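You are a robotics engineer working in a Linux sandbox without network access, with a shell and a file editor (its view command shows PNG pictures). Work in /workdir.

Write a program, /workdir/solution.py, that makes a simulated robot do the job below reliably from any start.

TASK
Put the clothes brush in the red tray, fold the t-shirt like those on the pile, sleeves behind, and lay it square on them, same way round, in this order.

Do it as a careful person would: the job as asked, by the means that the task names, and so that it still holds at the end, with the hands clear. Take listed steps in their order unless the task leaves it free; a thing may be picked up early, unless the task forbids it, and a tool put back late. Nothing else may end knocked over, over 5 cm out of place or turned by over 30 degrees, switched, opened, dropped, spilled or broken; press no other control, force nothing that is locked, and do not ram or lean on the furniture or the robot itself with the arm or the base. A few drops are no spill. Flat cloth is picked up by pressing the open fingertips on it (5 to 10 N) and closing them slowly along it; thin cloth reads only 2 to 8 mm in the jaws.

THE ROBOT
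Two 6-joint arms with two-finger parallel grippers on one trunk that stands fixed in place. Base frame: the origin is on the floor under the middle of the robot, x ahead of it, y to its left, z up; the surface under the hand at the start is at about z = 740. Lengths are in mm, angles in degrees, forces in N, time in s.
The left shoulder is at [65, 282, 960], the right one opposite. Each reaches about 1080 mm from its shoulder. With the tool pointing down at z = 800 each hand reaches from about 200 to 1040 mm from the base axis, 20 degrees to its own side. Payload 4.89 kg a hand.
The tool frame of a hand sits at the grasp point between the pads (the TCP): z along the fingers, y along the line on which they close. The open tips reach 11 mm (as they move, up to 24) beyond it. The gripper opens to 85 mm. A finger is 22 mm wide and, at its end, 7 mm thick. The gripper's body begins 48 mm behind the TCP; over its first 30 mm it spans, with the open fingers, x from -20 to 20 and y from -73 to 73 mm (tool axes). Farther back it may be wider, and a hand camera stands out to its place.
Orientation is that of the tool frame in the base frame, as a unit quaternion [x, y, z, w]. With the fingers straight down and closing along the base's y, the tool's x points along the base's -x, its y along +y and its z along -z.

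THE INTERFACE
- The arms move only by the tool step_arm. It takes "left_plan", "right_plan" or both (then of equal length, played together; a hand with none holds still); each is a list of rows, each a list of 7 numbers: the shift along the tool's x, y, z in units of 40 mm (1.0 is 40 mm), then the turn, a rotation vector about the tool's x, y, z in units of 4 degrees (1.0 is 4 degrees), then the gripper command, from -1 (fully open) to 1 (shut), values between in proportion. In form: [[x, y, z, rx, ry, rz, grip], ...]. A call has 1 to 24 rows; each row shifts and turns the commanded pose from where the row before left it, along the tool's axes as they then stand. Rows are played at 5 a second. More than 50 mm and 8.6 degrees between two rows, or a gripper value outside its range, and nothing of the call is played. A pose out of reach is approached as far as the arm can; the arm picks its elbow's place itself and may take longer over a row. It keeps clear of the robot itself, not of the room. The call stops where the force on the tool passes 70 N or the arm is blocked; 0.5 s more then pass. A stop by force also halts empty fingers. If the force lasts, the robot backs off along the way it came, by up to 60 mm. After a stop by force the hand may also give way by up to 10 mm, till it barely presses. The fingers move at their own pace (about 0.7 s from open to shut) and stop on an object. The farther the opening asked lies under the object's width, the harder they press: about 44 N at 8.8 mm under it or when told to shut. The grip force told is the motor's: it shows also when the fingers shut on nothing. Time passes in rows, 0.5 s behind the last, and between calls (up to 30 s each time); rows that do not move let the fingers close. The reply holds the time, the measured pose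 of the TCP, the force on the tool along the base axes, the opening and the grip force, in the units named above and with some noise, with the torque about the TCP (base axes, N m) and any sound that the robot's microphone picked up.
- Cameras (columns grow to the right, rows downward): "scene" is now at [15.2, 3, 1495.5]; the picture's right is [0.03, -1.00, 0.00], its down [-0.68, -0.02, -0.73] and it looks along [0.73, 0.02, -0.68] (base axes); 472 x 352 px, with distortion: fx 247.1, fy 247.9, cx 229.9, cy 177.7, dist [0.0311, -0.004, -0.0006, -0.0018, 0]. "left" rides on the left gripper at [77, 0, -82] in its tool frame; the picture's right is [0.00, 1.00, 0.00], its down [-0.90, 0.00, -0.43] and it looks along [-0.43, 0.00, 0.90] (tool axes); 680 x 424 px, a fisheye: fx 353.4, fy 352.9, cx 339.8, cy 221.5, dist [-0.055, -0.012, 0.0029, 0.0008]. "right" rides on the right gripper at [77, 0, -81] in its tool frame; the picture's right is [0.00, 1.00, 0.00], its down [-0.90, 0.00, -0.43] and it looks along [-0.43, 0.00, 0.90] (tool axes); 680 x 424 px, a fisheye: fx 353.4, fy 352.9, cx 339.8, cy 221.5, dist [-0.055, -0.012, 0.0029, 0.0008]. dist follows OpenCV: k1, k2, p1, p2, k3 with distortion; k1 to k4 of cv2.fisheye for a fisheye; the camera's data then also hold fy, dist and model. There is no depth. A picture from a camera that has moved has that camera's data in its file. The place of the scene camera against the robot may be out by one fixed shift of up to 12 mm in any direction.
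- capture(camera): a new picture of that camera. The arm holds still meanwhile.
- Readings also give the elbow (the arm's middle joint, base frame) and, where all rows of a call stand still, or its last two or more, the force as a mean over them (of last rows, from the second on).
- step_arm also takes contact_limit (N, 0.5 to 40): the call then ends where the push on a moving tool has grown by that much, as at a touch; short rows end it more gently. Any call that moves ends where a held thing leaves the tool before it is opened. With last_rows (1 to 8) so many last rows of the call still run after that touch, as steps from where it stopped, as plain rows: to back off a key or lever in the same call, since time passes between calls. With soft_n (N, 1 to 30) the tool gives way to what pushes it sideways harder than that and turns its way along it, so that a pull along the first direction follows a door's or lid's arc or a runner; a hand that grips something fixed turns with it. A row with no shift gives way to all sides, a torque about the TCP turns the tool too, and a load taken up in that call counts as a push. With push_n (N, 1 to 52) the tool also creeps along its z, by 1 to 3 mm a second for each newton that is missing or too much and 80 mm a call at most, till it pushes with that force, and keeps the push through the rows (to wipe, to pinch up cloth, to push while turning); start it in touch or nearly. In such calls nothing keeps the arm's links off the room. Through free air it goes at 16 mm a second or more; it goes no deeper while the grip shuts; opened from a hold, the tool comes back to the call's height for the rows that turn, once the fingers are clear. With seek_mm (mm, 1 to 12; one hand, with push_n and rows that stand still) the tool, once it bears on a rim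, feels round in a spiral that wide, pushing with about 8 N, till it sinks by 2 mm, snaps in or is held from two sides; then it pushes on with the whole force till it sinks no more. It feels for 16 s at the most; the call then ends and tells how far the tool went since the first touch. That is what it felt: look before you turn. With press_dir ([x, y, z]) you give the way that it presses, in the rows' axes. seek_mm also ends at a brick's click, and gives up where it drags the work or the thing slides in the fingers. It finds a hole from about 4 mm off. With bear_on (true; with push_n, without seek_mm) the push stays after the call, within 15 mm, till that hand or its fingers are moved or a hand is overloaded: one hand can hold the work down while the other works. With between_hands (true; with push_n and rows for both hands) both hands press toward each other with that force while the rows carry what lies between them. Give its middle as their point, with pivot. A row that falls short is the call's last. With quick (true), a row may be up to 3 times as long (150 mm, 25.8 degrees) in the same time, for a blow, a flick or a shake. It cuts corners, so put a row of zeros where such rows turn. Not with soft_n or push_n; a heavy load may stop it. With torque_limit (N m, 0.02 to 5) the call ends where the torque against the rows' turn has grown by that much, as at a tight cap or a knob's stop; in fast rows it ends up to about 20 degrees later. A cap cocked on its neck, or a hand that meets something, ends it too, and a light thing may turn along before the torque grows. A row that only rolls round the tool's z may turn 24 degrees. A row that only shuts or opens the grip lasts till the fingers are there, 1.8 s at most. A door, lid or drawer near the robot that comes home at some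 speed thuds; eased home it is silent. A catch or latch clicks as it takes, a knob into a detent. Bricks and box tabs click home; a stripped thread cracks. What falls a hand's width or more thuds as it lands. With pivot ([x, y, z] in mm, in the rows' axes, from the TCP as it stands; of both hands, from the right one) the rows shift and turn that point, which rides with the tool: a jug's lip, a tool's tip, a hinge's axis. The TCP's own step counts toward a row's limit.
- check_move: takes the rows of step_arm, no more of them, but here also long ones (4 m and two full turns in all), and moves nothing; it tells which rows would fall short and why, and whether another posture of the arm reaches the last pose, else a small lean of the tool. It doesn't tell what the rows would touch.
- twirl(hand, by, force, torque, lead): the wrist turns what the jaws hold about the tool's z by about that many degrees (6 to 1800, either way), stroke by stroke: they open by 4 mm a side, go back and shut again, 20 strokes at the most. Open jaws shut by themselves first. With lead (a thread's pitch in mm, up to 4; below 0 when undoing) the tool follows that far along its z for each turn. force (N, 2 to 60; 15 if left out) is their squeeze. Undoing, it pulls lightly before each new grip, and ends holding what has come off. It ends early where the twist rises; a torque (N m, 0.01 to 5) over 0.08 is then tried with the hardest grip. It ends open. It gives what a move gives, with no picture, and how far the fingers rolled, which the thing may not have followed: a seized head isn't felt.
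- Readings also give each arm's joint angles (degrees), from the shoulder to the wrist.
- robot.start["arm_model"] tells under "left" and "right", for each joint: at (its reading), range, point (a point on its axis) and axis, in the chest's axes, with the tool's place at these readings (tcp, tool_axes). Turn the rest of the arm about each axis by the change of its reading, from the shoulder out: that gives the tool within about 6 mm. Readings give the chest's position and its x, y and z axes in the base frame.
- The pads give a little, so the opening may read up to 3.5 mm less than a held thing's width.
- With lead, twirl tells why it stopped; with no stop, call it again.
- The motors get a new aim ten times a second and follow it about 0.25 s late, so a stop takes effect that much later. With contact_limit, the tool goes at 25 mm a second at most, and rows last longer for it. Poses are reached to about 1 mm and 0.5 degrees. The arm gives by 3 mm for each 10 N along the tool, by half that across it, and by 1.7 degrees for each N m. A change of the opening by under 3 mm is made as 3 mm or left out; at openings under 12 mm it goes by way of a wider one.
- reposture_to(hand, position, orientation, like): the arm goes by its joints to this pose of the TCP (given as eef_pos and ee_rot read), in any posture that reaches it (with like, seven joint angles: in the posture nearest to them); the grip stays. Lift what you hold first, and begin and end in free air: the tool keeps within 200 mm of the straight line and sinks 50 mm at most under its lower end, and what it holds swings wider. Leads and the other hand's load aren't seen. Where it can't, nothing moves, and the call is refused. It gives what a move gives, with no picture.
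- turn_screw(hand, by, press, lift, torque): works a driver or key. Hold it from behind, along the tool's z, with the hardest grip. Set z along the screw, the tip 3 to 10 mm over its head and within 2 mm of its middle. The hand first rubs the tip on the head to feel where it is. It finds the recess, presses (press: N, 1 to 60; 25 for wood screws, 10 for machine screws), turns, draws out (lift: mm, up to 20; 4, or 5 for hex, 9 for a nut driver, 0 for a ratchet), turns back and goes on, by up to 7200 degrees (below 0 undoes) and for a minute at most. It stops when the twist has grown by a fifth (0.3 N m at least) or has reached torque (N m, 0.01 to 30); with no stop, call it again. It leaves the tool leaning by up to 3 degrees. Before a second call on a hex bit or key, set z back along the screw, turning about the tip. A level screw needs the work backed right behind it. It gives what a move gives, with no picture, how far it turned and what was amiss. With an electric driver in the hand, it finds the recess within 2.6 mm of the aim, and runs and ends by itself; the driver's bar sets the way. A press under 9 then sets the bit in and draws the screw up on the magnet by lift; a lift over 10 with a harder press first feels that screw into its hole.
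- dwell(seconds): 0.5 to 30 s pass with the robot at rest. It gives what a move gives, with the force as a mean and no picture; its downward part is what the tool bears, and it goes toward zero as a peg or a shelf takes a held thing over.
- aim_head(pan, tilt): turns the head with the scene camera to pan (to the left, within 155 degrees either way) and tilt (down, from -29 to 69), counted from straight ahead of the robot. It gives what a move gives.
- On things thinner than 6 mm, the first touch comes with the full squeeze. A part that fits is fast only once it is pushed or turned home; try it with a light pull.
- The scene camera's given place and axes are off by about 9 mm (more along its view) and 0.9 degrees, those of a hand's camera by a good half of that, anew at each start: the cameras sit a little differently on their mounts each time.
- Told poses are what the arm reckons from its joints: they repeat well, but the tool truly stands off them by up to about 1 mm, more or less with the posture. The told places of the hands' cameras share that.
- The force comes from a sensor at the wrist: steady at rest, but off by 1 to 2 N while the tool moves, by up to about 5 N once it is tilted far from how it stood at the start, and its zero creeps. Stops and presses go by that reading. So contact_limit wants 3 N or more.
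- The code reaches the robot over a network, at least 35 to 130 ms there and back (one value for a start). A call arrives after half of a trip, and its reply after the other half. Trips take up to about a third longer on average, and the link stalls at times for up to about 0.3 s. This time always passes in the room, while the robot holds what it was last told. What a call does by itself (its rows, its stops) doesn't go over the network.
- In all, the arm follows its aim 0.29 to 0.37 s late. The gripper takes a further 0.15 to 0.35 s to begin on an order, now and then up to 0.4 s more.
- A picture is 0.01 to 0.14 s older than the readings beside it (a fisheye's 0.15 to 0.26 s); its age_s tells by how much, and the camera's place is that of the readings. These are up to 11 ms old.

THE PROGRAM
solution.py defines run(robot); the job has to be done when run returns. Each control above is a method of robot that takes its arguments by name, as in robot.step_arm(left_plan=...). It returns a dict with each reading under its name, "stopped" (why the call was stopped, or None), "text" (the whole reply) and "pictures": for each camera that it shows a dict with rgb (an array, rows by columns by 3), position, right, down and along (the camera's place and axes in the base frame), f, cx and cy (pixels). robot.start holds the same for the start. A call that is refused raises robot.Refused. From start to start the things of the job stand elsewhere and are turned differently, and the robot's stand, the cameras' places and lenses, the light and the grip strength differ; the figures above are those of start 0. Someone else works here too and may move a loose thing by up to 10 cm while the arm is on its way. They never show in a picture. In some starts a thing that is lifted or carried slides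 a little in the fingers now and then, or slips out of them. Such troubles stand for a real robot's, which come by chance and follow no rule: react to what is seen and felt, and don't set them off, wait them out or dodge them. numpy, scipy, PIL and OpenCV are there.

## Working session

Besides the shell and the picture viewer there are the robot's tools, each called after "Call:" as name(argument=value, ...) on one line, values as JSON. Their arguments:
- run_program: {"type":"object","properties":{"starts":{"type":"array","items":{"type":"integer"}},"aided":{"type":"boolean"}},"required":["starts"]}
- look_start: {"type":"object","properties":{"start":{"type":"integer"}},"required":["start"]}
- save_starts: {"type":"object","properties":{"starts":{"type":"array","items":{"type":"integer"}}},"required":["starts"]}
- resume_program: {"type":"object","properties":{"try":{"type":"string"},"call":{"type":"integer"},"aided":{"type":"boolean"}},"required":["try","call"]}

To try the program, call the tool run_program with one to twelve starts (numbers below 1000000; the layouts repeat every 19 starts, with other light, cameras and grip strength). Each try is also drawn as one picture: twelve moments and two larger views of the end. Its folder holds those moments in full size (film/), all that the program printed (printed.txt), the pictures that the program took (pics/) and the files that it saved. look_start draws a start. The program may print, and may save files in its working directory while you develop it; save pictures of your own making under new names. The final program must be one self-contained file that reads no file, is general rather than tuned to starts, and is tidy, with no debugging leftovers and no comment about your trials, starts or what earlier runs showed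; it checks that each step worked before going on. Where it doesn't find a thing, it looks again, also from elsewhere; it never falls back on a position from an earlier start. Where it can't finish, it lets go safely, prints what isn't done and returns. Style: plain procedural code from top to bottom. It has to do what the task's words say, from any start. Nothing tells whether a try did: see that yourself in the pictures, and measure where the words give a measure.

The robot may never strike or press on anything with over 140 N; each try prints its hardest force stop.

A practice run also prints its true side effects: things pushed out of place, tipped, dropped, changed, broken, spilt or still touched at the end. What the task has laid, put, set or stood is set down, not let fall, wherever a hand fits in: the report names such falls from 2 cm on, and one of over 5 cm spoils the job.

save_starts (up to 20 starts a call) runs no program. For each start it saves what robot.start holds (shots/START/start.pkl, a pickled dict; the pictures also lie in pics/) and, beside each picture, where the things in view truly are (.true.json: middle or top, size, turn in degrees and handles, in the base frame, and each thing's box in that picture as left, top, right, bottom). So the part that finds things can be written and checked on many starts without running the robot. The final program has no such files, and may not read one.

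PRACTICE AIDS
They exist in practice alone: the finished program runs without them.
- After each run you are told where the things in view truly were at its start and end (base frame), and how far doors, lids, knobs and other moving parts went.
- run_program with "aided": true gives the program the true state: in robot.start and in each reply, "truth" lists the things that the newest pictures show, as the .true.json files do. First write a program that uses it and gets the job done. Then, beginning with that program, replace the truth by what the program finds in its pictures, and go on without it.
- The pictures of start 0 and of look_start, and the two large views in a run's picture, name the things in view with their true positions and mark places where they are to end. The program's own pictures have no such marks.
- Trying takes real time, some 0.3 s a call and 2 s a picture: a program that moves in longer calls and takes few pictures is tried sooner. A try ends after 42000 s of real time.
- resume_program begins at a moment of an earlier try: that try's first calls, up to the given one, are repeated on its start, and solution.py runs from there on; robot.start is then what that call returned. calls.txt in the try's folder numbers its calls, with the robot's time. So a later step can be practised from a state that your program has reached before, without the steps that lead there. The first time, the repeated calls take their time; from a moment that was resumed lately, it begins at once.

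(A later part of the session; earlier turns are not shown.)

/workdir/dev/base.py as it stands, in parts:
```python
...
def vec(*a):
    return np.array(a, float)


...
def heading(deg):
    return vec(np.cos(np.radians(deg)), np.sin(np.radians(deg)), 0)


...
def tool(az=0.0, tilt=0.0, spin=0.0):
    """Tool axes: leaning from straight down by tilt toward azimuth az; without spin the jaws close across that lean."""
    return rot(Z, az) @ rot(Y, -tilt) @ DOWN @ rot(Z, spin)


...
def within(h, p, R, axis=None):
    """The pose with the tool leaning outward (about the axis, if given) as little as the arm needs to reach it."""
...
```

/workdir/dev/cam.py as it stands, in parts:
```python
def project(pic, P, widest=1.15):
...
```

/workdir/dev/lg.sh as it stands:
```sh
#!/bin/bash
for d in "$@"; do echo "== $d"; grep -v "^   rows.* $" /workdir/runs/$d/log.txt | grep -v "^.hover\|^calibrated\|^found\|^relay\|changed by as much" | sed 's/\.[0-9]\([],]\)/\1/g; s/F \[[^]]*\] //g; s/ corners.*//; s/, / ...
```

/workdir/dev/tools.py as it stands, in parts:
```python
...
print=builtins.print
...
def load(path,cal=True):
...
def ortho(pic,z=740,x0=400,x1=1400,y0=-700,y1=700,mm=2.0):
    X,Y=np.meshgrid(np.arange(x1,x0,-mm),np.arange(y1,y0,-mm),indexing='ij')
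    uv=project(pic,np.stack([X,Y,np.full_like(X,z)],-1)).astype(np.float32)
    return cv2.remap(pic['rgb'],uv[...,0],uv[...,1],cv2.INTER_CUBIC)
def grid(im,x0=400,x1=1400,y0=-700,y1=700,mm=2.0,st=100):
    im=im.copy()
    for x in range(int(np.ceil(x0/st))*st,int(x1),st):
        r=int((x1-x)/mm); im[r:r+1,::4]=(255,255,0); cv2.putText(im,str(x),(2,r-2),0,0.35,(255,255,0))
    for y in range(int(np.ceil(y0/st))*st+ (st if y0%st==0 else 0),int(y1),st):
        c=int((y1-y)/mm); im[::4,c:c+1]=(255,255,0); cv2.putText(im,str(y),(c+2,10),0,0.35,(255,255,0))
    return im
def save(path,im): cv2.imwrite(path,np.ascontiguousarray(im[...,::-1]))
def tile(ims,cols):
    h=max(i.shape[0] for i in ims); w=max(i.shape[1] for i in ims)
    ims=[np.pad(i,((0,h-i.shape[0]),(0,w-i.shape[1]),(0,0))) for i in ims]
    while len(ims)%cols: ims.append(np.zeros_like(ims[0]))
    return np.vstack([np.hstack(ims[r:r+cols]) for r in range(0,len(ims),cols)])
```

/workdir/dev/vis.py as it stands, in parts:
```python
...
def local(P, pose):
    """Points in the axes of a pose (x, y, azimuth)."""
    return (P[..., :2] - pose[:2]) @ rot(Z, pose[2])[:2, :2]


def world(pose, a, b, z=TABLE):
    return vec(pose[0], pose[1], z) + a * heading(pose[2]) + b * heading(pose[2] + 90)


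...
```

```bash
cd /workdir/dev && for s in 2 3 5 6 8 4; do ./lg.sh 022_start$s | awk '/^==/{print} /STEP lay_flat/{p=1} p'; done | cut -c1-260
```

```text
== 022_start2
STEP lay_flat clock 118.2 real 1157
  tightened 567 to 686
  truth sleeves  [[639,354,807],[674,-114,811],[644,-227,1315],[649,487,1310]] neck [630,100,1219] open 0.1 top 1338.0
  length 519 1085 189
STEP take_cross_fold clock 133.8 real 1445
  match [681.95 352.72   0.54  -0.03] rms 1.3 others [7,7]
  match [ 705.23 -126.39    4.13   -0.04] rms 1.0 others [4,5]
  truth flat  [[684,351,742],[704,-124,742],[1089,-214,750],[1098,435,741]] neck [1072,87,746] open 0.67 top 798.0
  line 432.0 93.0
  pinch {'left': (array([999.,330.,740.]),-57),'right': (array([1021.,-102., 740.]),63)}
[pinched in 3] clock 140.1 | l [996,331,767] o 3.2 | r [1014,-115,770] o 0.0 
[TROUBLE the side seams aren't in the hands] clock 140.1 | l [996,331,767] o 3.2 | r [1014,-115,770] o 0.0 
  truth trouble  [[704,369,742],[702,-118,742],[1089,-213,750],[1073,430,741]] neck [1072,87,746] open 0.65 top 798.0
== 022_start3
STEP lay_flat clock 123.2 real 1251
  tightened 551 to 672
  truth sleeves  [[655,338,794],[677,-127,815],[646,-230,1318],[652,480,1310]] neck [628,95,1218] open 0.11 top 1342.0
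  length 519 1085 189
STEP take_cross_fold clock 138.7 real 1528
  match [674.99 341.7    3.19  -0.06] rms 1.6 others [7]
  match [ 706.78 -133.19    4.96   -0.04] rms 2.2 others [7]
  truth flat  [[675,341,749],[727,-117,742],[1080,-209,749],[1078,442,741]] neck [1072,88,746] open 0.67 top 798.0
  line 429.0 94.0
  pinch {'left': (array([993.,326.,740.]),-56),'right': (array([1022.,-102., 740.]),64)}
[pinched in 9] clock 150.6 | l [991,327,768] o 4.0 | r [1018,-107,765] o 2.0 
STEP fold_across clock 150.6 real 1648
  tightened 411 to 467
  truth across  [[1003,392,881],[903,31,867],[915,-70,910],[1063,428,935]] neck [1033,179,814] open 0.12 top 1175.0
STEP measure_half clock 163.2 real 1756
  truth half  [[929,419,741],[847,29,742],[800,-47,745],[941,441,743]] neck [995,171,742] open 0.51 top 779.0
  match [1015.83  164.8   -15.22    0.01] rms 1.9 others [4,4,5]
  dots [2,1,0,-1,-2] [812. 212. 746.] pitch 27.8 error 8.0
  half: collar [365.  -6.] -0.2 edge [array([-383.,-136.]),array([-384.,   5.]),array([-386., 146.])] chest [-209.   -8.]
STEP fetch_pile clock 163.2 real 1757
  pile [ 895.34982712 -388.23849681  -12.69987769] [([899,-389,769],-12.0),([894,-382,750],-15.0)]
  goal [ 725. -220.]
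[dragged] clock 173.9 | l [559,520,1079] o 84.7 | r [741,-220,781] o 85.6 
  pile [ 730.92823768 -227.15680834  -13.06256398] [([736,-228,769],-13.0),([732,-222,750],-15.0)]
STEP take_fold_line clock 176.5 real 1770
  pinch {'left': (array([632.,128.,748.]),-16),'right': (array([892., 52.,740.]),-16)}
[pinched in 8] clock 188.2 | l [628,128,768] o 6.4 | r [891,53,769] o 7.3 
STEP fold_sides clock 188.2 real 1872
  tightened 262 to 291
  truth line  [[778,-101,915],[856,-66,1253],[799,-82,1126],[780,-11,844]] neck [928,-79,1182] open 0.09 top 1330.0
  truth over  [[742,-322,906],[818,-301,1249],[762,-309,1119],[752,-236,839]] neck [891,-317,1178] open 0.09 top 1331.0
  truth turn  [[760,-229,804],[876,-49,990],[824,-67,857],[769,-235,780]] neck [955,-36,921] open 0.19 top 1064.0
  truth down  [[759,-233,791],[813,-323,785],[794,-182,798],[767,-237,780]] neck [907,-272,781] open 0.31 top 833.0
STEP check_stack clock 208.9 real 2065
  truth stack  [[759,-233,791],[812,-322,785],[794,-182,798],[767,-237,780]] neck [907,-271,781] open 0.32 top 833.0
  dots [2,1,0,-1,-2] [ 726. -241.  790.] pitch 27.5 error 6.9
  stack [ 730.9 -227.2  -13] chest (array([ -1.,-14.]),np.float64(0.0))
STEP return_pile clock 216.8 real 2074
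  pile [ 890.02931577 -374.95695724  -11.47390408] [([887,-380,769],-12.0),([883,-377,750],-14.0)]
STEP return_tray clock 229.3 real 2148
tray [838. 439. -11.] True
  truth end  [[910,-384,791],[965,-471,785],[944,-332,798],[918,-388,780]] neck [1059,-420,781] open 0.32 top 832.0
== 022_start5
STEP lay_flat clock 150.2 real 1706
  tightened 553 to 715
  truth sleeves  [[659,337,811],[667,-128,851],[652,-244,1312],[650,504,1310]] neck [633,122,1204] open 0.1 top 1348.0
  length 519 1085 190
STEP take_cross_fold clock 165.1 real 1852
  match [686.19 341.63   2.92  -0.03] rms 1.4 others [6]
  match [ 729.69 -133.22    6.43   -0.05] rms 1.0 others []
  truth flat  [[689,341,742],[727,-136,742],[1106,-232,741],[1085,460,742]] neck [1058,108,746] open 0.65 top 789.0
  line 430.0 95.0
  pinch {'left': (array([1004., 331., 740.]),-55),'right': (array([1045., -97., 740.]),65)}
   rows 7 quick True took 3.1 miss 34 stopped in row 7 (right hand): the force on the tool passed its limit at 70 N (the readings are from after the s
[TROUBLE stopped in row 7 (right hand): the force on the tool passed its limit at 70 N (the readings are from after the stop); the commanded pose is n
  truth trouble  [[689,341,742],[727,-136,742],[1106,-232,741],[1085,460,742]] neck [1058,108,746] open 0.65 top 789.0
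== 022_start6
STEP lay_flat clock 128.0 real 1193
  tightened 550 to 672
  truth sleeves  [[664,354,809],[673,-115,814],[643,-223,1311],[651,485,1311]] neck [630,102,1217] open 0.11 top 1338.0
  length 516 1085 185
STEP take_cross_fold clock 141.8 real 1450
  match [695.08 345.23  -3.65   0.09] rms 3.2 others [7,7,8]
  match [ 729.08 -130.85   10.87   -0.11] rms 2.5 others [7]
  truth flat  [[728,341,742],[757,-115,741],[1064,-193,741],[1100,467,741]] neck [1078,109,746] open 0.65 top 793.0
  line 429.0 94.0
  pinch {'left': (array([1012., 339., 740.]),-56),'right': (array([1044., -89., 740.]),64)}
   rows 7 quick True took 2.9 miss 19 stopped in row 7 (right hand): the force on the tool passed its limit at 70 N (the readings are from after the s
[TROUBLE stopped in row 7 (right hand): the force on the tool passed its limit at 70 N (the readings are from after the stop); the commanded pose is n
  truth trouble  [[728,341,742],[757,-115,741],[1064,-193,741],[1100,467,741]] neck [1078,109,746] open 0.65 top 794.0
== 022_start8
STEP lay_flat clock 124.8 real 1304
  tightened 527 to 678
  truth sleeves  [[669,359,802],[671,-111,810],[643,-225,1308],[650,483,1312]] neck [629,99,1218] open 0.11 top 1338.0
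  length 533 1085 212
STEP take_cross_fold clock 140.0 real 1561
  match [704.07 342.87  -1.86   0.05] rms 2.6 others [6,7,8]
  match [ 728.86 -120.86    7.15   -0.11] rms 2.7 others [4,8]
  truth flat  [[733,344,742],[740,-103,750],[1071,-207,745],[1093,443,745]] neck [1084,87,746] open 0.64 top 799.0
  line 434.0 93.0
  pinch {'left': (array([1021., 333., 740.]),-57),'right': (array([1046.,-101., 740.]),63)}
   rows 7 quick True took 2.7 miss 34 stopped in row 7 (right hand): the force on the tool passed its limit at 70 N (the readings are from after the s
[TROUBLE stopped in row 7 (right hand): the force on the tool passed its limit at 70 N (the readings are from after the stop); the commanded pose is n
  truth trouble  [[733,344,742],[740,-103,750],[1071,-207,745],[1093,443,745]] neck [1084,87,746] open 0.64 top 799.0
== 022_start4
STEP lay_flat clock 162.0 real 1819
  tightened 570 to 700
  truth sleeves  [[678,371,821],[667,-106,833],[652,-236,1326],[652,486,1310]] neck [634,124,1191] open 0.11 top 1343.0
  length 509 1085 174
STEP take_cross_fold clock 178.2 real 1940
  match [693.55 366.22   1.91  -0.01] rms 1.1 others [5,5]
  match [ 715.87 -116.13    4.7    -0.01] rms 0.8 others []
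  truth flat  [[693,368,742],[715,-118,747],[1083,-211,750],[1089,468,748]] neck [1046,125,747] open 0.66 top 781.0
  line 436.0 93.0
  pinch {'left': (array([1011., 357., 740.]),-57),'right': (array([1031., -79., 740.]),63)}
[pinched in 10] clock 191.8 | l [1008,361,768] o 3.2 | r [1031,-78,763] o 0.9 
STEP fold_across clock 191.8 real 2051
   rows 8 quick True took 2.1 miss 199 stopped in row 5 (right hand): the held thing left the tool; the commanded pose is now the measured one
[TROUBLE the hold is lost] clock 193.9 | l [1000,352,1001] o 3.2 | r [993,-59,997] o 0.0 stopped in row 5 (right hand): the held thing left the tool; 
  truth trouble  [[909,492,742],[749,38,747],[1061,-98,749],[973,383,772]] neck [1005,196,811] open 0.42 top 994.0
[gather ['left']] clock 195.3 | l [999,352,1001] o 3.2 | r [993,-59,998] o 0.0 
STEP take_sleeves clock 206.7 real 2206
  truth tip  [[897,216,751],[737,175,741],[860,242,744],[898,173,743]] neck [766,136,762] open 0.17 top 824.0
  pinch {'right': (array([650.,172.,744.]),-9)}
[pinched in 8] clock 219.8 | l [559,518,1079] o 85.3 | r [651,173,768] o 5.5 
  truth hang  [[724,126,1330],[768,127,1371],[871,157,1021],[796,203,1007]] neck [834,146,905] open 0.1 top 1580.0
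  hang [740. 155. 924.] 676
  truth tip  [[712,-328,781],[723,-417,783],[837,-42,741],[815,9,764]] neck [773,36,742] open 0.32 top 879.0
  pinch {'left': (array([769., 41.,744.]),-93)}
[pinched in 3] clock 233.3 | l [768,37,768] o 6.1 | r [757,-573,888] o 2.9 
SPAN 623
  truth diagonal  [[641,25,1133],[668,-40,1176],[701,329,989],[739,421,1177]] neck [668,510,1327] open 0.17 top 1381.0
  low [670. 168. 993.] 412
  truth laid  [[795,18,744],[850,-56,749],[707,338,743],[978,408,746]] neck [970,529,742] open 0.49 top 862.0
  match [1011.67 -168.4  -108.34    0.  ] rms 2.9 others [3,3,4]
  truth tip  [[795,18,744],[848,-57,742],[707,338,743],[978,408,746]] neck [970,529,742] open 0.52 top 789.0
  pinch {'right': (array([698.,159.,744.]),3)}
[pinched in 3] clock 253.3 | l [559,519,1079] o 84.7 | r [697,158,767] o 4.9 
  truth hang  [[744,144,1440],[731,117,1326],[742,58,986],[782,203,1038]] neck [721,101,999] open 0.09 top 1579.0
  hang [740. 134. 925.] 675
  truth tip  [[765,-445,781],[718,-341,781],[772,-41,741],[718,-36,791]] neck [743,-23,745] open 0.36 top 881.0
  pinch {'left': (array([760., 59.,744.]),-85)}
[pinched in 3] clock 265.5 | l [761,59,766] o 3.2 | r [761,-569,886] o 4.1 
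SPAN 640
  truth diagonal  [[693,-49,1220],[680,-4,1114],[687,407,1083],[588,407,1255]] neck [656,431,1244] open 0.23 top 1379.0
  low [ 670.   97. 1006.] 399
  truth laid  [[924,-58,751],[810,0,742],[799,395,742],[773,344,749]] neck [927,428,757] open 0.43 top 865.0
  match [ 955.27  -90.63 -106.7     0.  ] rms 2.7 others [4]
  print share 0.0
  truth tip  [[924,-58,751],[810,0,742],[799,395,742],[773,344,749]] neck [927,428,757] open 0.43 top 865.0
  pinch {'left': (array([722.,114.,744.]),9)}
[pinched in 8] clock 285.9 | l [722,112,766] o 4.9 | r [989,-114,869] o 4.1 
STEP lay_flat clock 285.9 real 2958
  tightened 360 to 421
  truth sleeves  [[646,57,1304],[640,203,1299],[719,148,786],[621,49,783]] neck [683,100,772] open 0.11 top 1335.0
  length 580 1085 287
STEP take_cross_fold clock 300.0 real 3115
  match [720.05 275.11  -7.63   0.2 ] rms 4.5 others [6,7,7]
[TROUBLE a corner of the hem isn't seen] clock 300.0 | l [760,330,1041] o 85.3 | r [760,-69,1041] o 85.3 
  truth trouble  [[1082,56,757],[1083,192,746],[769,148,748],[727,20,758]] neck [748,98,742] open 0.46 top 801.0
```

View /workdir/runs/022_start3/film.png

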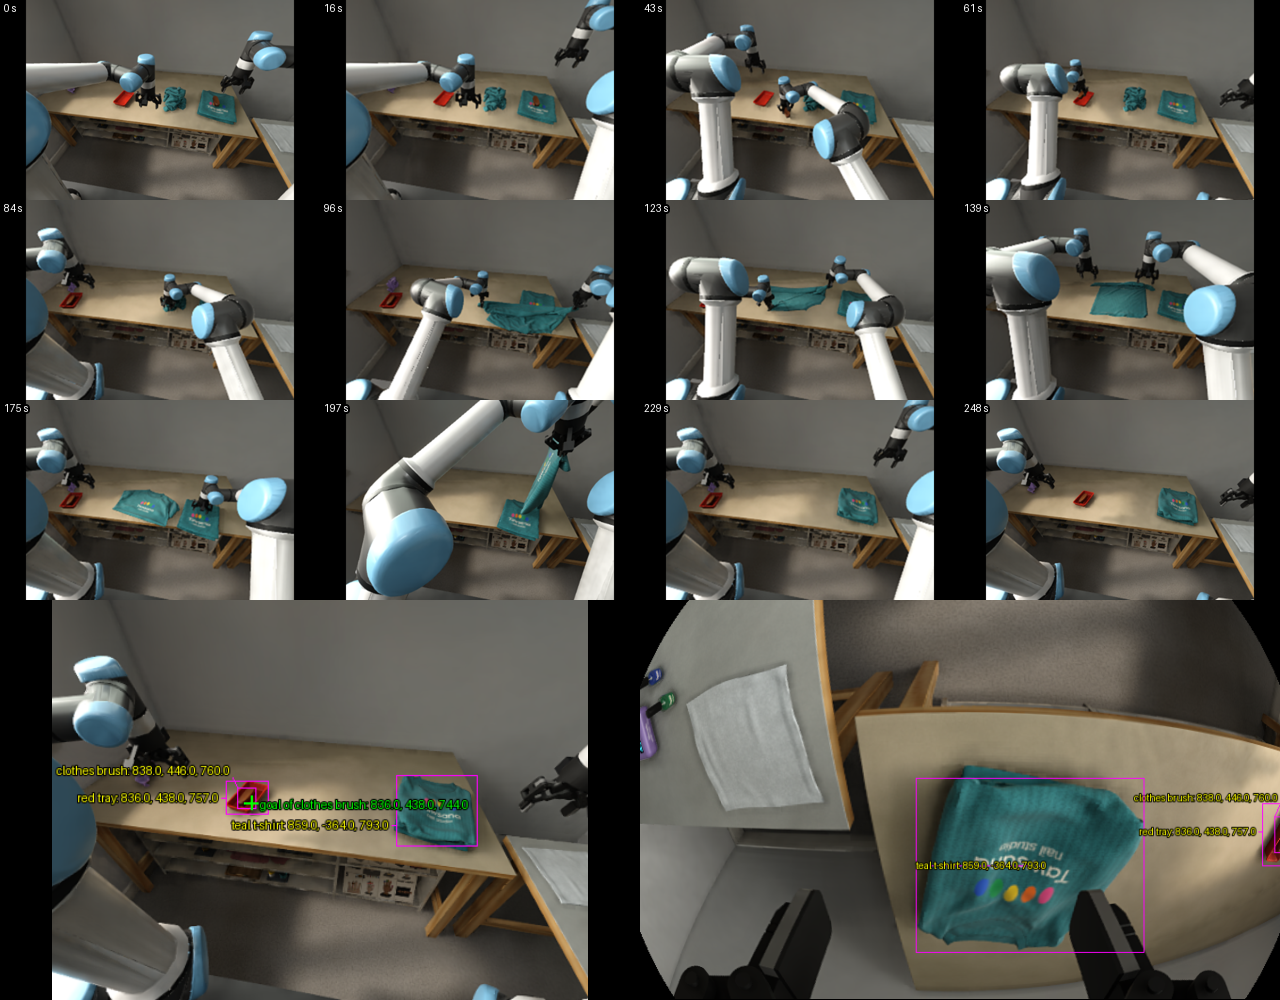

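```bash
cd /workdir/dev && cat tools.py t1.py last.py lg.sh; ls ../runs/022_start3/pics | grep png | tail -22; tail -70 ../runs/022_start3/calls.txt | cut -c1-160
```

```text
import json, numpy as np, cv2
exec(open('/workdir/dev/base.py').read()); exec(open('/workdir/dev/cam.py').read())
import builtins
print=builtins.print
exec(open('/workdir/dev/vis.py').read())
def load(path,cal=True):
    path = path.replace('.png','')
    d = json.load(open(path+'.json'))
    for k in ('position','right','down','along','dist'): d[k]=np.array(d[k],float)
    d['rgb']=cv2.imread(path+'.png')[...,::-1].copy()
    if d['model']=='fisheye':
        import os,glob
        o=85
        run=os.path.dirname(os.path.dirname(path))
        if os.path.exists(run+'/tools.txt') and '000_' not in os.path.basename(path):
            fs=[f[:-4] for f in sorted(glob.glob(run+'/pics/*.png')) if 'scene' not in f and '/000_' not in f]
            os_=[float(l.split()[1]) for l in open(run+'/tools.txt')]
            fs=fs[len(fs)-len(os_):]
            if path in fs: o=os_[fs.index(path)]
        y=d['right']; z=unit(0.9026*d['along']-0.4305*d['down']); x=np.cross(y,z)
        R=np.stack([x,y,z],1); d['tool']=(d['position']-R@vec(77,0,-82),R,o/2)
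        h='left' if 'left' in os.path.basename(path) else 'right'
        if cal and os.path.exists(run+'/log.txt'):
            for l in open(run+'/log.txt'):
                if l.startswith('calibrated '+h):
                    m=np.array(l[l.index('[')+1:l.index(']')].split(),float)[:6]
                    d['position'],T=remount(d,m)
                    for k in ('right','down','along'): d[k]=T@d[k]
    return d
def ortho(pic,z=740,x0=400,x1=1400,y0=-700,y1=700,mm=2.0):
    X,Y=np.meshgrid(np.arange(x1,x0,-mm),np.arange(y1,y0,-mm),indexing='ij')
    uv=project(pic,np.stack([X,Y,np.full_like(X,z)],-1)).astype(np.float32)
    return cv2.remap(pic['rgb'],uv[...,0],uv[...,1],cv2.INTER_CUBIC)
def grid(im,x0=400,x1=1400,y0=-700,y1=700,mm=2.0,st=100):
    im=im.copy()
    for x in range(int(np.ceil(x0/st))*st,int(x1),st):
        r=int((x1-x)/mm); im[r:r+1,::4]=(255,255,0); cv2.putText(im,str(x),(2,r-2),0,0.35,(255,255,0))
    for y in range(int(np.ceil(y0/st))*st+ (st if y0%st==0 else 0),int(y1),st):
        c=int((y1-y)/mm); im[::4,c:c+1]=(255,255,0); cv2.putText(im,str(y),(c+2,10),0,0.35,(255,255,0))
    return im
def save(path,im): cv2.imwrite(path,np.ascontiguousarray(im[...,::-1]))
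def tile(ims,cols):
    h=max(i.shape[0] for i in ims); w=max(i.shape[1] for i in ims)
    ims=[np.pad(i,((0,h-i.shape[0]),(0,w-i.shape[1]),(0,0))) for i in ims]
    while len(ims)%cols: ims.append(np.zeros_like(ims[0]))
    return np.vstack([np.hstack(ims[r:r+cols]) for r in range(0,len(ims),cols)])
from tools import *
import glob
ims=[]
for r,n in (('016_start1','106'),('016_start2',None),('016_start4',None),('016_start6',None),('016_start8',None),('016_start10',None)):
    fs=sorted(glob.glob(f'/workdir/runs/{r}/pics/*.png'))
    best=None
    for f in fs:
        if 'right' in f and '000' not in f[-16:]:
            p=load(f)
            if abs(p['position'][1]-90)<60 and p['position'][2]>1100: best=p; bf=f
    print(bf,best['position'].round())
    kw=dict(x0=550,x1=1150,y0=-280,y1=520,mm=1.3)
    ims.append(grid(ortho(best,744,**kw),st=100,**kw))
save('/workdir/v/a.png',tile(ims,3))
import sys,glob,os
from tools import *
# last.py cols scale run:from:to ...
cols=int(sys.argv[1]); sc=float(sys.argv[2]); ims=[]
for a in sys.argv[3:]:
    r,i,j=(a.split(':')+['',''])[:3]
    fs=sorted(glob.glob(f'/workdir/runs/{r}/pics/*.png'))
    for f in fs[int(i) if i else None:int(j) if j else None]:
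        n=os.path.basename(f)[:-4]; im=cv2.imread(f)
        if 'scene' not in n: im=im[::-1,::-1]
        k=sc*(424/352 if 'scene' in n else 1)
        im=cv2.resize(im,None,fx=k,fy=k,interpolation=cv2.INTER_AREA)
        cv2.putText(im,r[4:]+' '+n,(3,12),0,0.45,(0,255,255),1); ims.append(im)
cv2.imwrite('/workdir/v/a.png',tile(ims,cols))
#!/bin/bash
for d in "$@"; do echo "== $d"; grep -v "^   rows.* $" /workdir/runs/$d/log.txt | grep -v "^.hover\|^calibrated\|^found\|^relay\|changed by as much" | sed 's/\.[0-9]\([],]\)/\1/g; s/F \[[^]]*\] //g; s/ corners.*//; s/, /,/g; s/H1 H2 S1 S2//; s/real [0-9]* //' | cut -c1-150; done
077_scene.png
079_left.png
085_scene.png
089_left.png
096_scene.png
100_left.png
101_right.png
107_scene.png
110_left.png
114_right.png
120_right.png
127_scene.png
129_scene.png
131_scene.png
133_scene.png
136_right.png
138_right.png
140_left.png
147_right.png
150_left.png
158_left.png
160_scene.png
63 94.1 s step_arm
64 94.2 s capture
65 95.8 s step_arm
66 103.9 s step_arm
67 106.7 s step_arm
68 106.8 s capture
69 109.8 s step_arm
70 112.7 s step_arm
71 112.8 s capture
72 115.1 s step_arm
73 123.2 s step_arm
74 126.5 s step_arm
75 130.1 s step_arm
76 130.2 s capture
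77 135.7 s step_arm
78 138.7 s step_arm
79 138.8 s capture
80 139.1 s capture
81 141.4 s step_arm
82 150.6 s step_arm
83 152.9 s step_arm
84 155.2 s step_arm
85 155.2 s capture
86 160.0 s step_arm
87 163.2 s step_arm
88 163.3 s capture
89 165.4 s step_arm
90 167.0 s step_arm
91 167.0 s capture
92 169.9 s step_arm
93 173.9 s step_arm
94 174.9 s step_arm
95 176.5 s step_arm
96 176.5 s capture
97 178.5 s step_arm
98 180.1 s step_arm
99 188.2 s step_arm
100 192.0 s step_arm
101 193.7 s step_arm
102 193.8 s capture
103 196.6 s step_arm
104 196.6 s capture
105 200.1 s step_arm
106 200.1 s capture
107 204.4 s step_arm
108 204.5 s capture
109 208.9 s step_arm
110 211.1 s step_arm
111 211.2 s capture
112 212.8 s step_arm
113 212.8 s capture
114 215.0 s step_arm
115 215.1 s capture
116 216.8 s step_arm
117 222.0 s step_arm
118 227.5 s step_arm
119 229.3 s step_arm
120 229.4 s capture
121 231.9 s step_arm
122 233.8 s step_arm
123 233.8 s capture
124 236.7 s step_arm
125 238.2 s step_arm
126 239.8 s step_arm
127 242.3 s step_arm
128 244.6 s step_arm
129 246.6 s step_arm
130 246.7 s capture
131 248.3 s step_arm
132 248.4 s capture
```

```bash
cd /workdir/dev && python3 last.py 4 0.62 022_start3:-17:-4
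```

```text
(no output)
```

View /workdir/v/a.png

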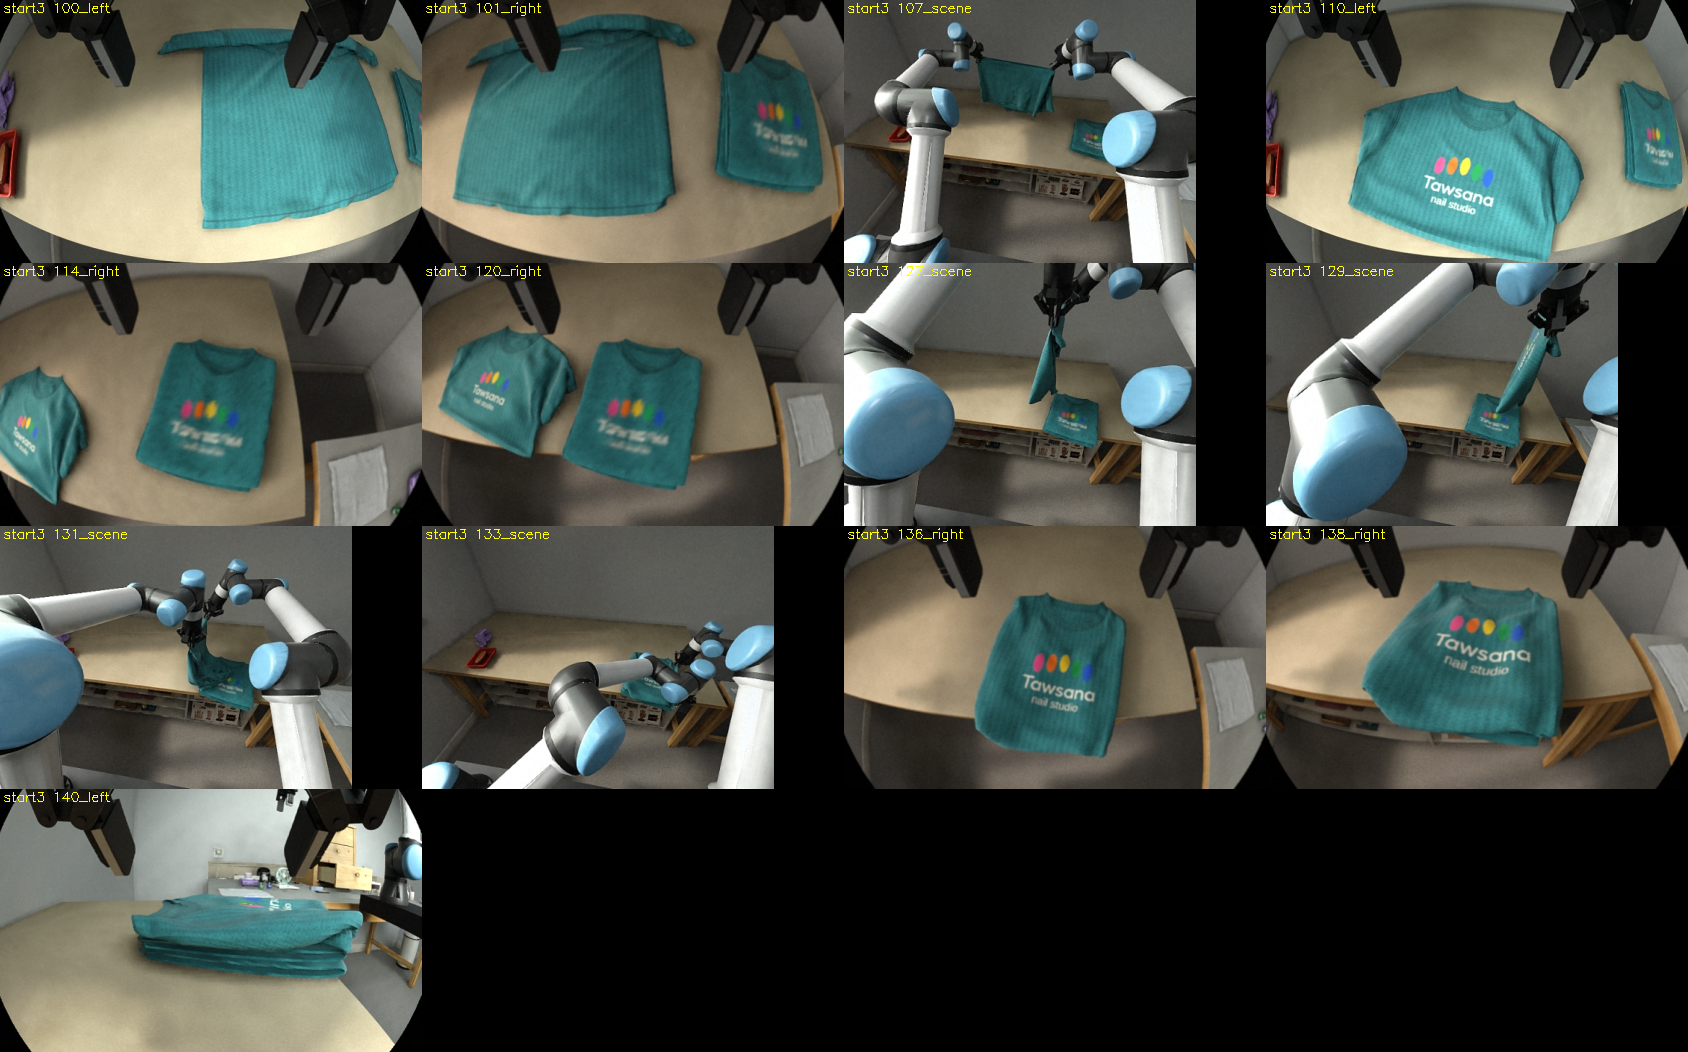

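```bash
cd /workdir/dev && cat > stack.py <<'EOF'
import sys,glob,re
from tools import *
# stack.py run:pic[:z] ...   plan view in the pile's true axes
ims=[]
for a in sys.argv[1:]:
    r,n,*z=a.split(':'); z=float(z[0]) if z else 800
    f=glob.glob(f'/workdir/runs/{r}/pics/{n}_*.png')[0]
    pic=load(f)
    log=open(f'/workdir/runs/{r}/log.txt').read()
    piles=[eval(l[l.index('[('):]) for l in log.split('\n') if l.startswith('  pile') and '[(' in l]
    P=min(piles,key=lambda p:np.linalg.norm(np.array(p[0][0][:2])-pic['position'][:2]-(130,0)))
    top=max(P,key=lambda t:t[0][2]); pose=vec(*top[0][:2],top[1])
    mm=0.8
    A,B=np.meshgrid(np.arange(250,-250,-mm),np.arange(230,-230,-mm),indexing='ij')
    uv=project(pic,world(pose,A[...,None],B[...,None],z)).astype(np.float32)
    im=cv2.remap(pic['rgb'],uv[...,0],uv[...,1],cv2.INTER_CUBIC)
    px=lambda a,b:(int((230-b)/mm),int((250-a)/mm))
    cv2.rectangle(im,px(186,143),px(-186,-143),(255,255,0),1)
    cv2.rectangle(im,px(211,168),px(-211,-168),(255,0,0),1)
    cv2.rectangle(im,px(161,118),px(-161,-118),(255,0,0),1)
    cv2.line(im,px(250,0),px(150,0),(255,255,0),1)
    cv2.putText(im,f'{r} {n} z={z:.0f} cam {local(pic["position"],pose).round()}',(3,12),0,0.45,(255,255,255),1)
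    ims.append(im)
save('/workdir/v/a.png',tile(ims,min(3,len(ims))))
EOF
python3 stack.py 022_start3:120:777 022_start3:136:800 022_start3:147:800; grep -n "truth stack\|truth end\|truth down" ../runs/022_start3/log.txt; python3 - <<'EOF'
import pickle,glob,json
f=sorted(glob.glob('/workdir/shots/*/pics/*true.json'))[0]
for t in json.load(open(f)): 
    if 't-shirt' in t['name']: print(t)
EOF
```

```text
128:  truth down H1 H2 S1 S2 [[759, -233, 791], [813, -323, 785], [794, -182, 798], [767, -237, 780]] neck [907, -272, 781] open 0.31 top 833.0 corners [[864, -401, 789], [908, -122, 801], [575, -68, 820], [522, -308, 797]]
132:  truth stack H1 H2 S1 S2 [[759, -233, 791], [812, -322, 785], [794, -182, 798], [767, -237, 780]] neck [907, -271, 781] open 0.32 top 833.0 corners [[856, -405, 772], [908, -122, 800], [576, -67, 820], [525, -324, 793]]
154:  truth end H1 H2 S1 S2 [[910, -384, 791], [965, -471, 785], [944, -332, 798], [918, -388, 780]] neck [1059, -420, 781] open 0.32 top 832.0 corners [[1009, -554, 771], [1057, -270, 799], [723, -221, 820], [678, -479, 793]]Traceback (most recent call last):
  File "<stdin>", line 4, in <module>
TypeError: string indices must be integers, not 'str'
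```

View /workdir/v/a.png

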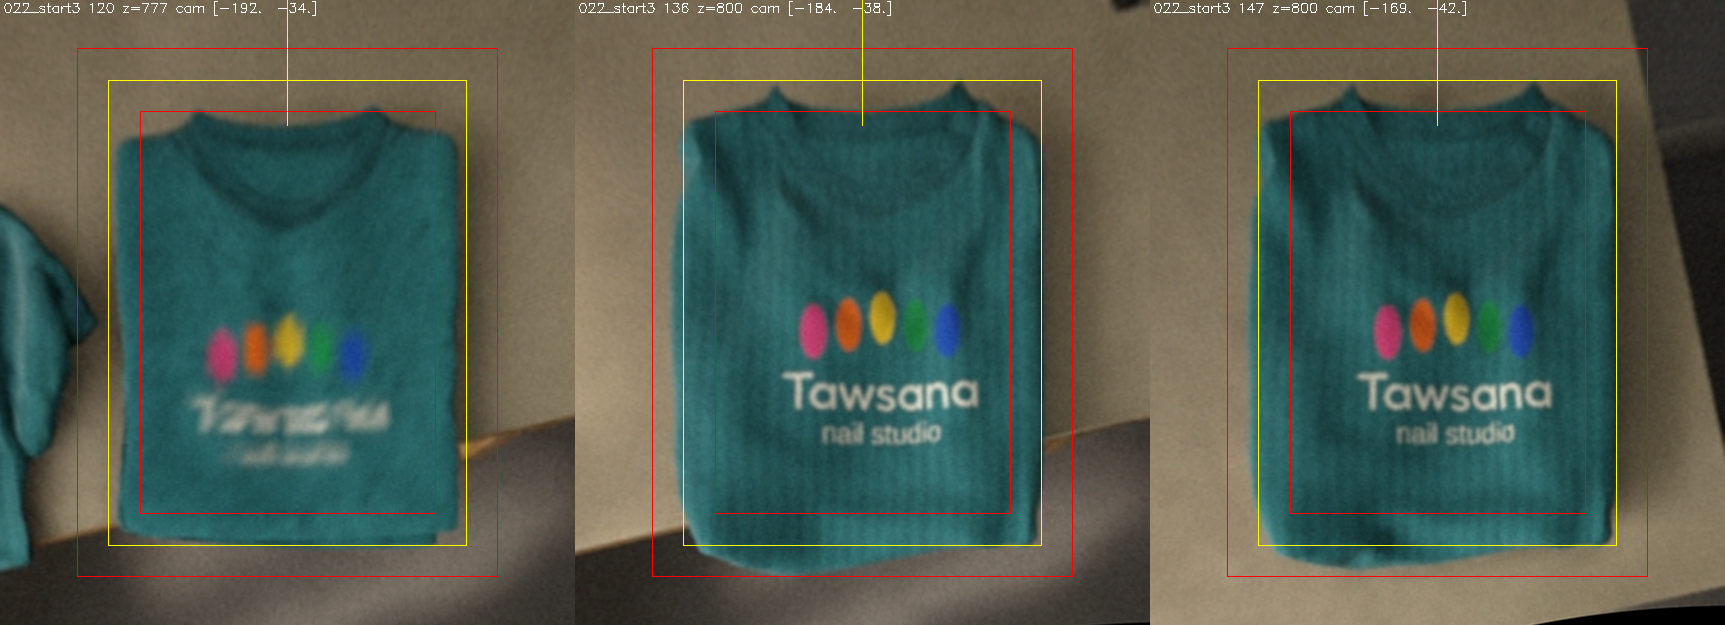

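```bash
cd /workdir/dev && cat > k2.py <<'EOF'
from tools import *
def tilt(h,x,y,az):
    R=within(h,vec(x,y,798),tool(az),heading(az+90))[1]
    return np.degrees(np.arccos(-R[2,2]))
for h,y,s in (('right',-100,1),('right',-60,1),('right',-140,1),('left',330,-1),('left',370,-1)):
    print(h,y)
    for az in (20,35,50,60,75):
        print('  az',az,[f'{x}:{tilt(h,x,y,s*az):.0f}' for x in (920,940,960,980,1000,1020,1045)])
EOF
python3 k2.py; python3 last.py 2 1.1 022_start3:-5:-4 022_start3:-6:-5 022_start5:-3:-1 022_start6:-2:-1 022_start8:-2:-1
```

```text
right -100
  az 20 ['920:2', '940:8', '960:12', '980:16', '1000:22', '1020:28', '1045:36']
  az 35 ['920:4', '940:8', '960:12', '980:18', '1000:22', '1020:30', '1045:38']
  az 50 ['920:4', '940:8', '960:14', '980:20', '1000:26', '1020:34', '1045:46']
  az 60 ['920:4', '940:10', '960:16', '980:22', '1000:30', '1020:40', '1045:56']
  az 75 ['920:4', '940:12', '960:22', '980:32', '1000:46', '1020:60', '1045:60']
right -60
  az 20 ['920:6', '940:10', '960:16', '980:20', '1000:26', '1020:32', '1045:44']
  az 35 ['920:6', '940:12', '960:16', '980:22', '1000:26', '1020:34', '1045:46']
  az 50 ['920:8', '940:12', '960:18', '980:24', '1000:30', '1020:38', '1045:56']
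  az 60 ['920:8', '940:14', '960:20', '980:26', '1000:34', '1020:46', '1045:56']
  az 75 ['920:10', '940:18', '960:26', '980:38', '1000:58', '1020:58', '1045:58']
right -140
  az 20 ['920:0', '940:4', '960:8', '980:14', '1000:18', '1020:24', '1045:32']
  az 35 ['920:0', '940:4', '960:10', '980:14', '1000:20', '1020:26', '1045:34']
  az 50 ['920:0', '940:4', '960:10', '980:16', '1000:22', '1020:30', '1045:40']
  az 60 ['920:0', '940:6', '960:12', '980:18', '1000:26', '1020:34', '1045:56']
  az 75 ['920:0', '940:8', '960:16', '980:26', '1000:40', '1020:60', '1045:60']
left 330
  az 20 ['920:0', '940:0', '960:0', '980:4', '1000:10', '1020:14', '1045:22']
  az 35 ['920:0', '940:0', '960:0', '980:6', '1000:10', '1020:16', '1045:24']
  az 50 ['920:0', '940:0', '960:0', '980:6', '1000:12', '1020:20', '1045:30']
  az 60 ['920:0', '940:0', '960:0', '980:8', '1000:16', '1020:26', '1045:40']
  az 75 ['920:0', '940:0', '960:0', '980:12', '1000:28', '1020:64', '1045:64']
left 370
  az 20 ['920:0', '940:0', '960:0', '980:4', '1000:8', '1020:14', '1045:22']
  az 35 ['920:0', '940:0', '960:0', '980:4', '1000:10', '1020:16', '1045:24']
  az 50 ['920:0', '940:0', '960:0', '980:6', '1000:12', '1020:20', '1045:30']
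  az 60 ['920:0', '940:0', '960:0', '980:6', '1000:16', '1020:26', '1045:42']
  az 75 ['920:0', '940:0', '960:0', '980:10', '1000:30', '1020:60', '1045:62']
```

View /workdir/v/a.png

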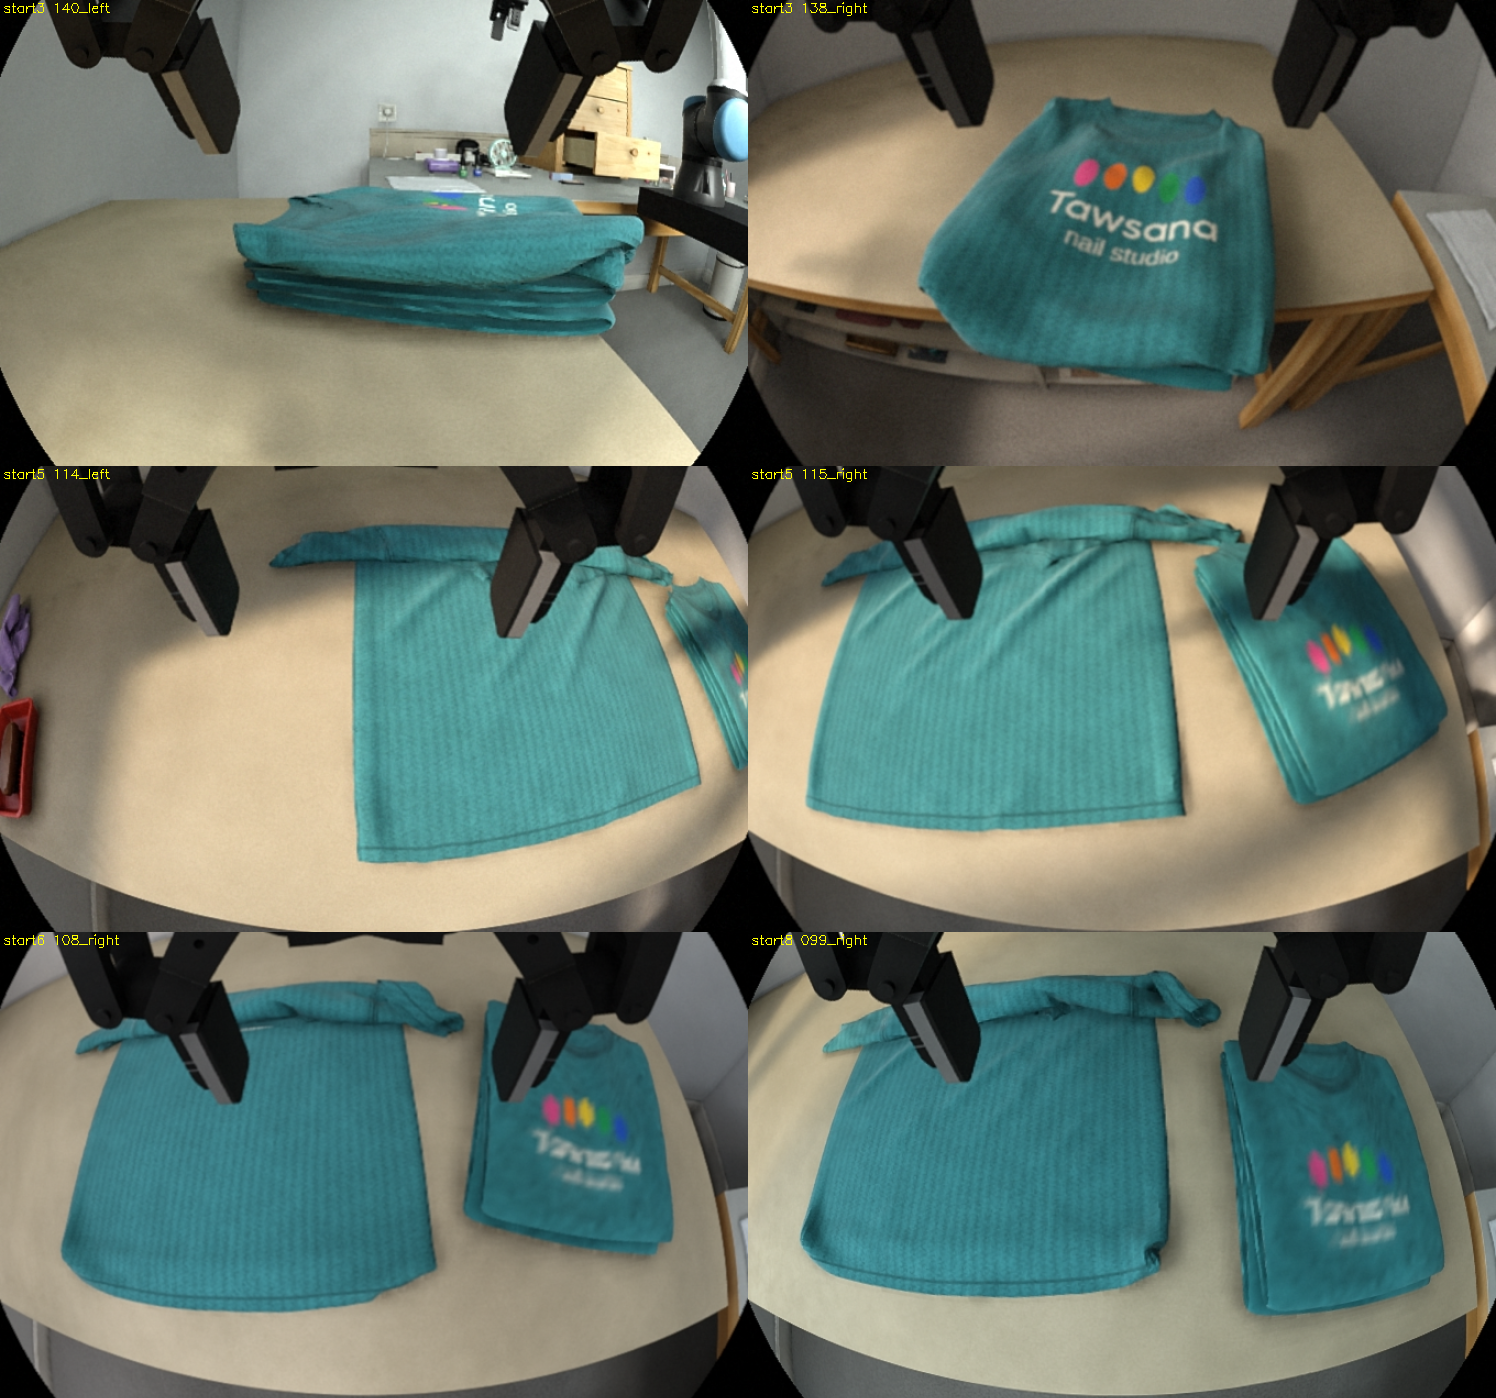

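```bash
cd /workdir/dev && cat > t2.py <<'EOF'
from tools import *
import glob
ims=[]
for r in sorted(glob.glob('/workdir/runs/022_start*')+glob.glob('/workdir/runs/021_start*')):
    fs=sorted(glob.glob(r+'/pics/*.png'))
    c=[f for f in fs if 'right' in f and '/000' not in f]
    pics=[load(f) for f in c]
    p=min(pics,key=lambda p:np.linalg.norm(p['position']-(620,0,1150)))
    kw=dict(x0=560,x1=660,y0=-350,y1=450,mm=0.8)
    im=grid(ortho(p,740,**kw),st=50,**kw)
    cv2.putText(im,r[-11:]+str(p['position'].round()),(300,30),0,0.5,(255,255,255),1)
    ims.append(im)
save('/workdir/v/a.png',tile(ims,2))
EOF
python3 t2.py; grep -h -A1 "truth laid" ../runs/02[12]_start*/log.txt | grep "match" | cut -c1-100; grep -h "tightened\|^STEP lay_flat" ../runs/02[12]_start*/log.txt | grep -A1 lay_flat | grep tight
```

```text
  match [ 815.14  -55.62 -135.93   -0.01] rms 1.9 others [3.5, 4.4, 4.8]
  match [ 808.28  -47.58 -136.17   -0.  ] rms 1.1 others [3.8, 3.9, 5.0]
  match [ 790.07  -28.81 -139.09   -0.03] rms 1.1 others [3.5, 5.0, 5.2]
  match [ 825.88  -62.03 -134.33   -0.01] rms 1.4 others [3.7, 4.9, 5.0]
  match [ 829.4   -52.65 -135.      0.03] rms 1.2 others [3.7, 5.0, 5.3]
  match [ 798.4   -44.63 -138.3    -0.01] rms 2.0 others [3.3, 4.6, 4.9]
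  match [ 810.61  -24.1  -141.61   -0.01] rms 1.9 others [3.6, 3.9, 4.2]
  match [ 791.94  -42.18 -135.42   -0.02] rms 1.1 others [4.1, 4.2, 4.7]
  match [1011.67 -168.4  -108.34    0.  ] rms 2.9 others [3.6, 3.7, 4.1]
  match [ 955.27  -90.63 -106.7     0.  ] rms 2.7 others [4.4]
  match [ 827.43  -38.47 -133.98    0.02] rms 1.5 others [4.3, 4.4, 5.0]
  match [ 803.1   -54.18 -135.46    0.  ] rms 1.2 others [4.0, 4.1, 5.1]
  match [ 862.43  -58.79 -133.72   -0.01] rms 2.0 others [3.6, 4.6]
  tightened 551 to 672
  tightened 560 to 679
  tightened 586 to 718
  tightened 547 to 679
  tightened 544 to 676
  tightened 567 to 686
  tightened 551 to 672
  tightened 570 to 700
  tightened 360 to 421
  tightened 553 to 715
  tightened 550 to 672
  tightened 527 to 678
```

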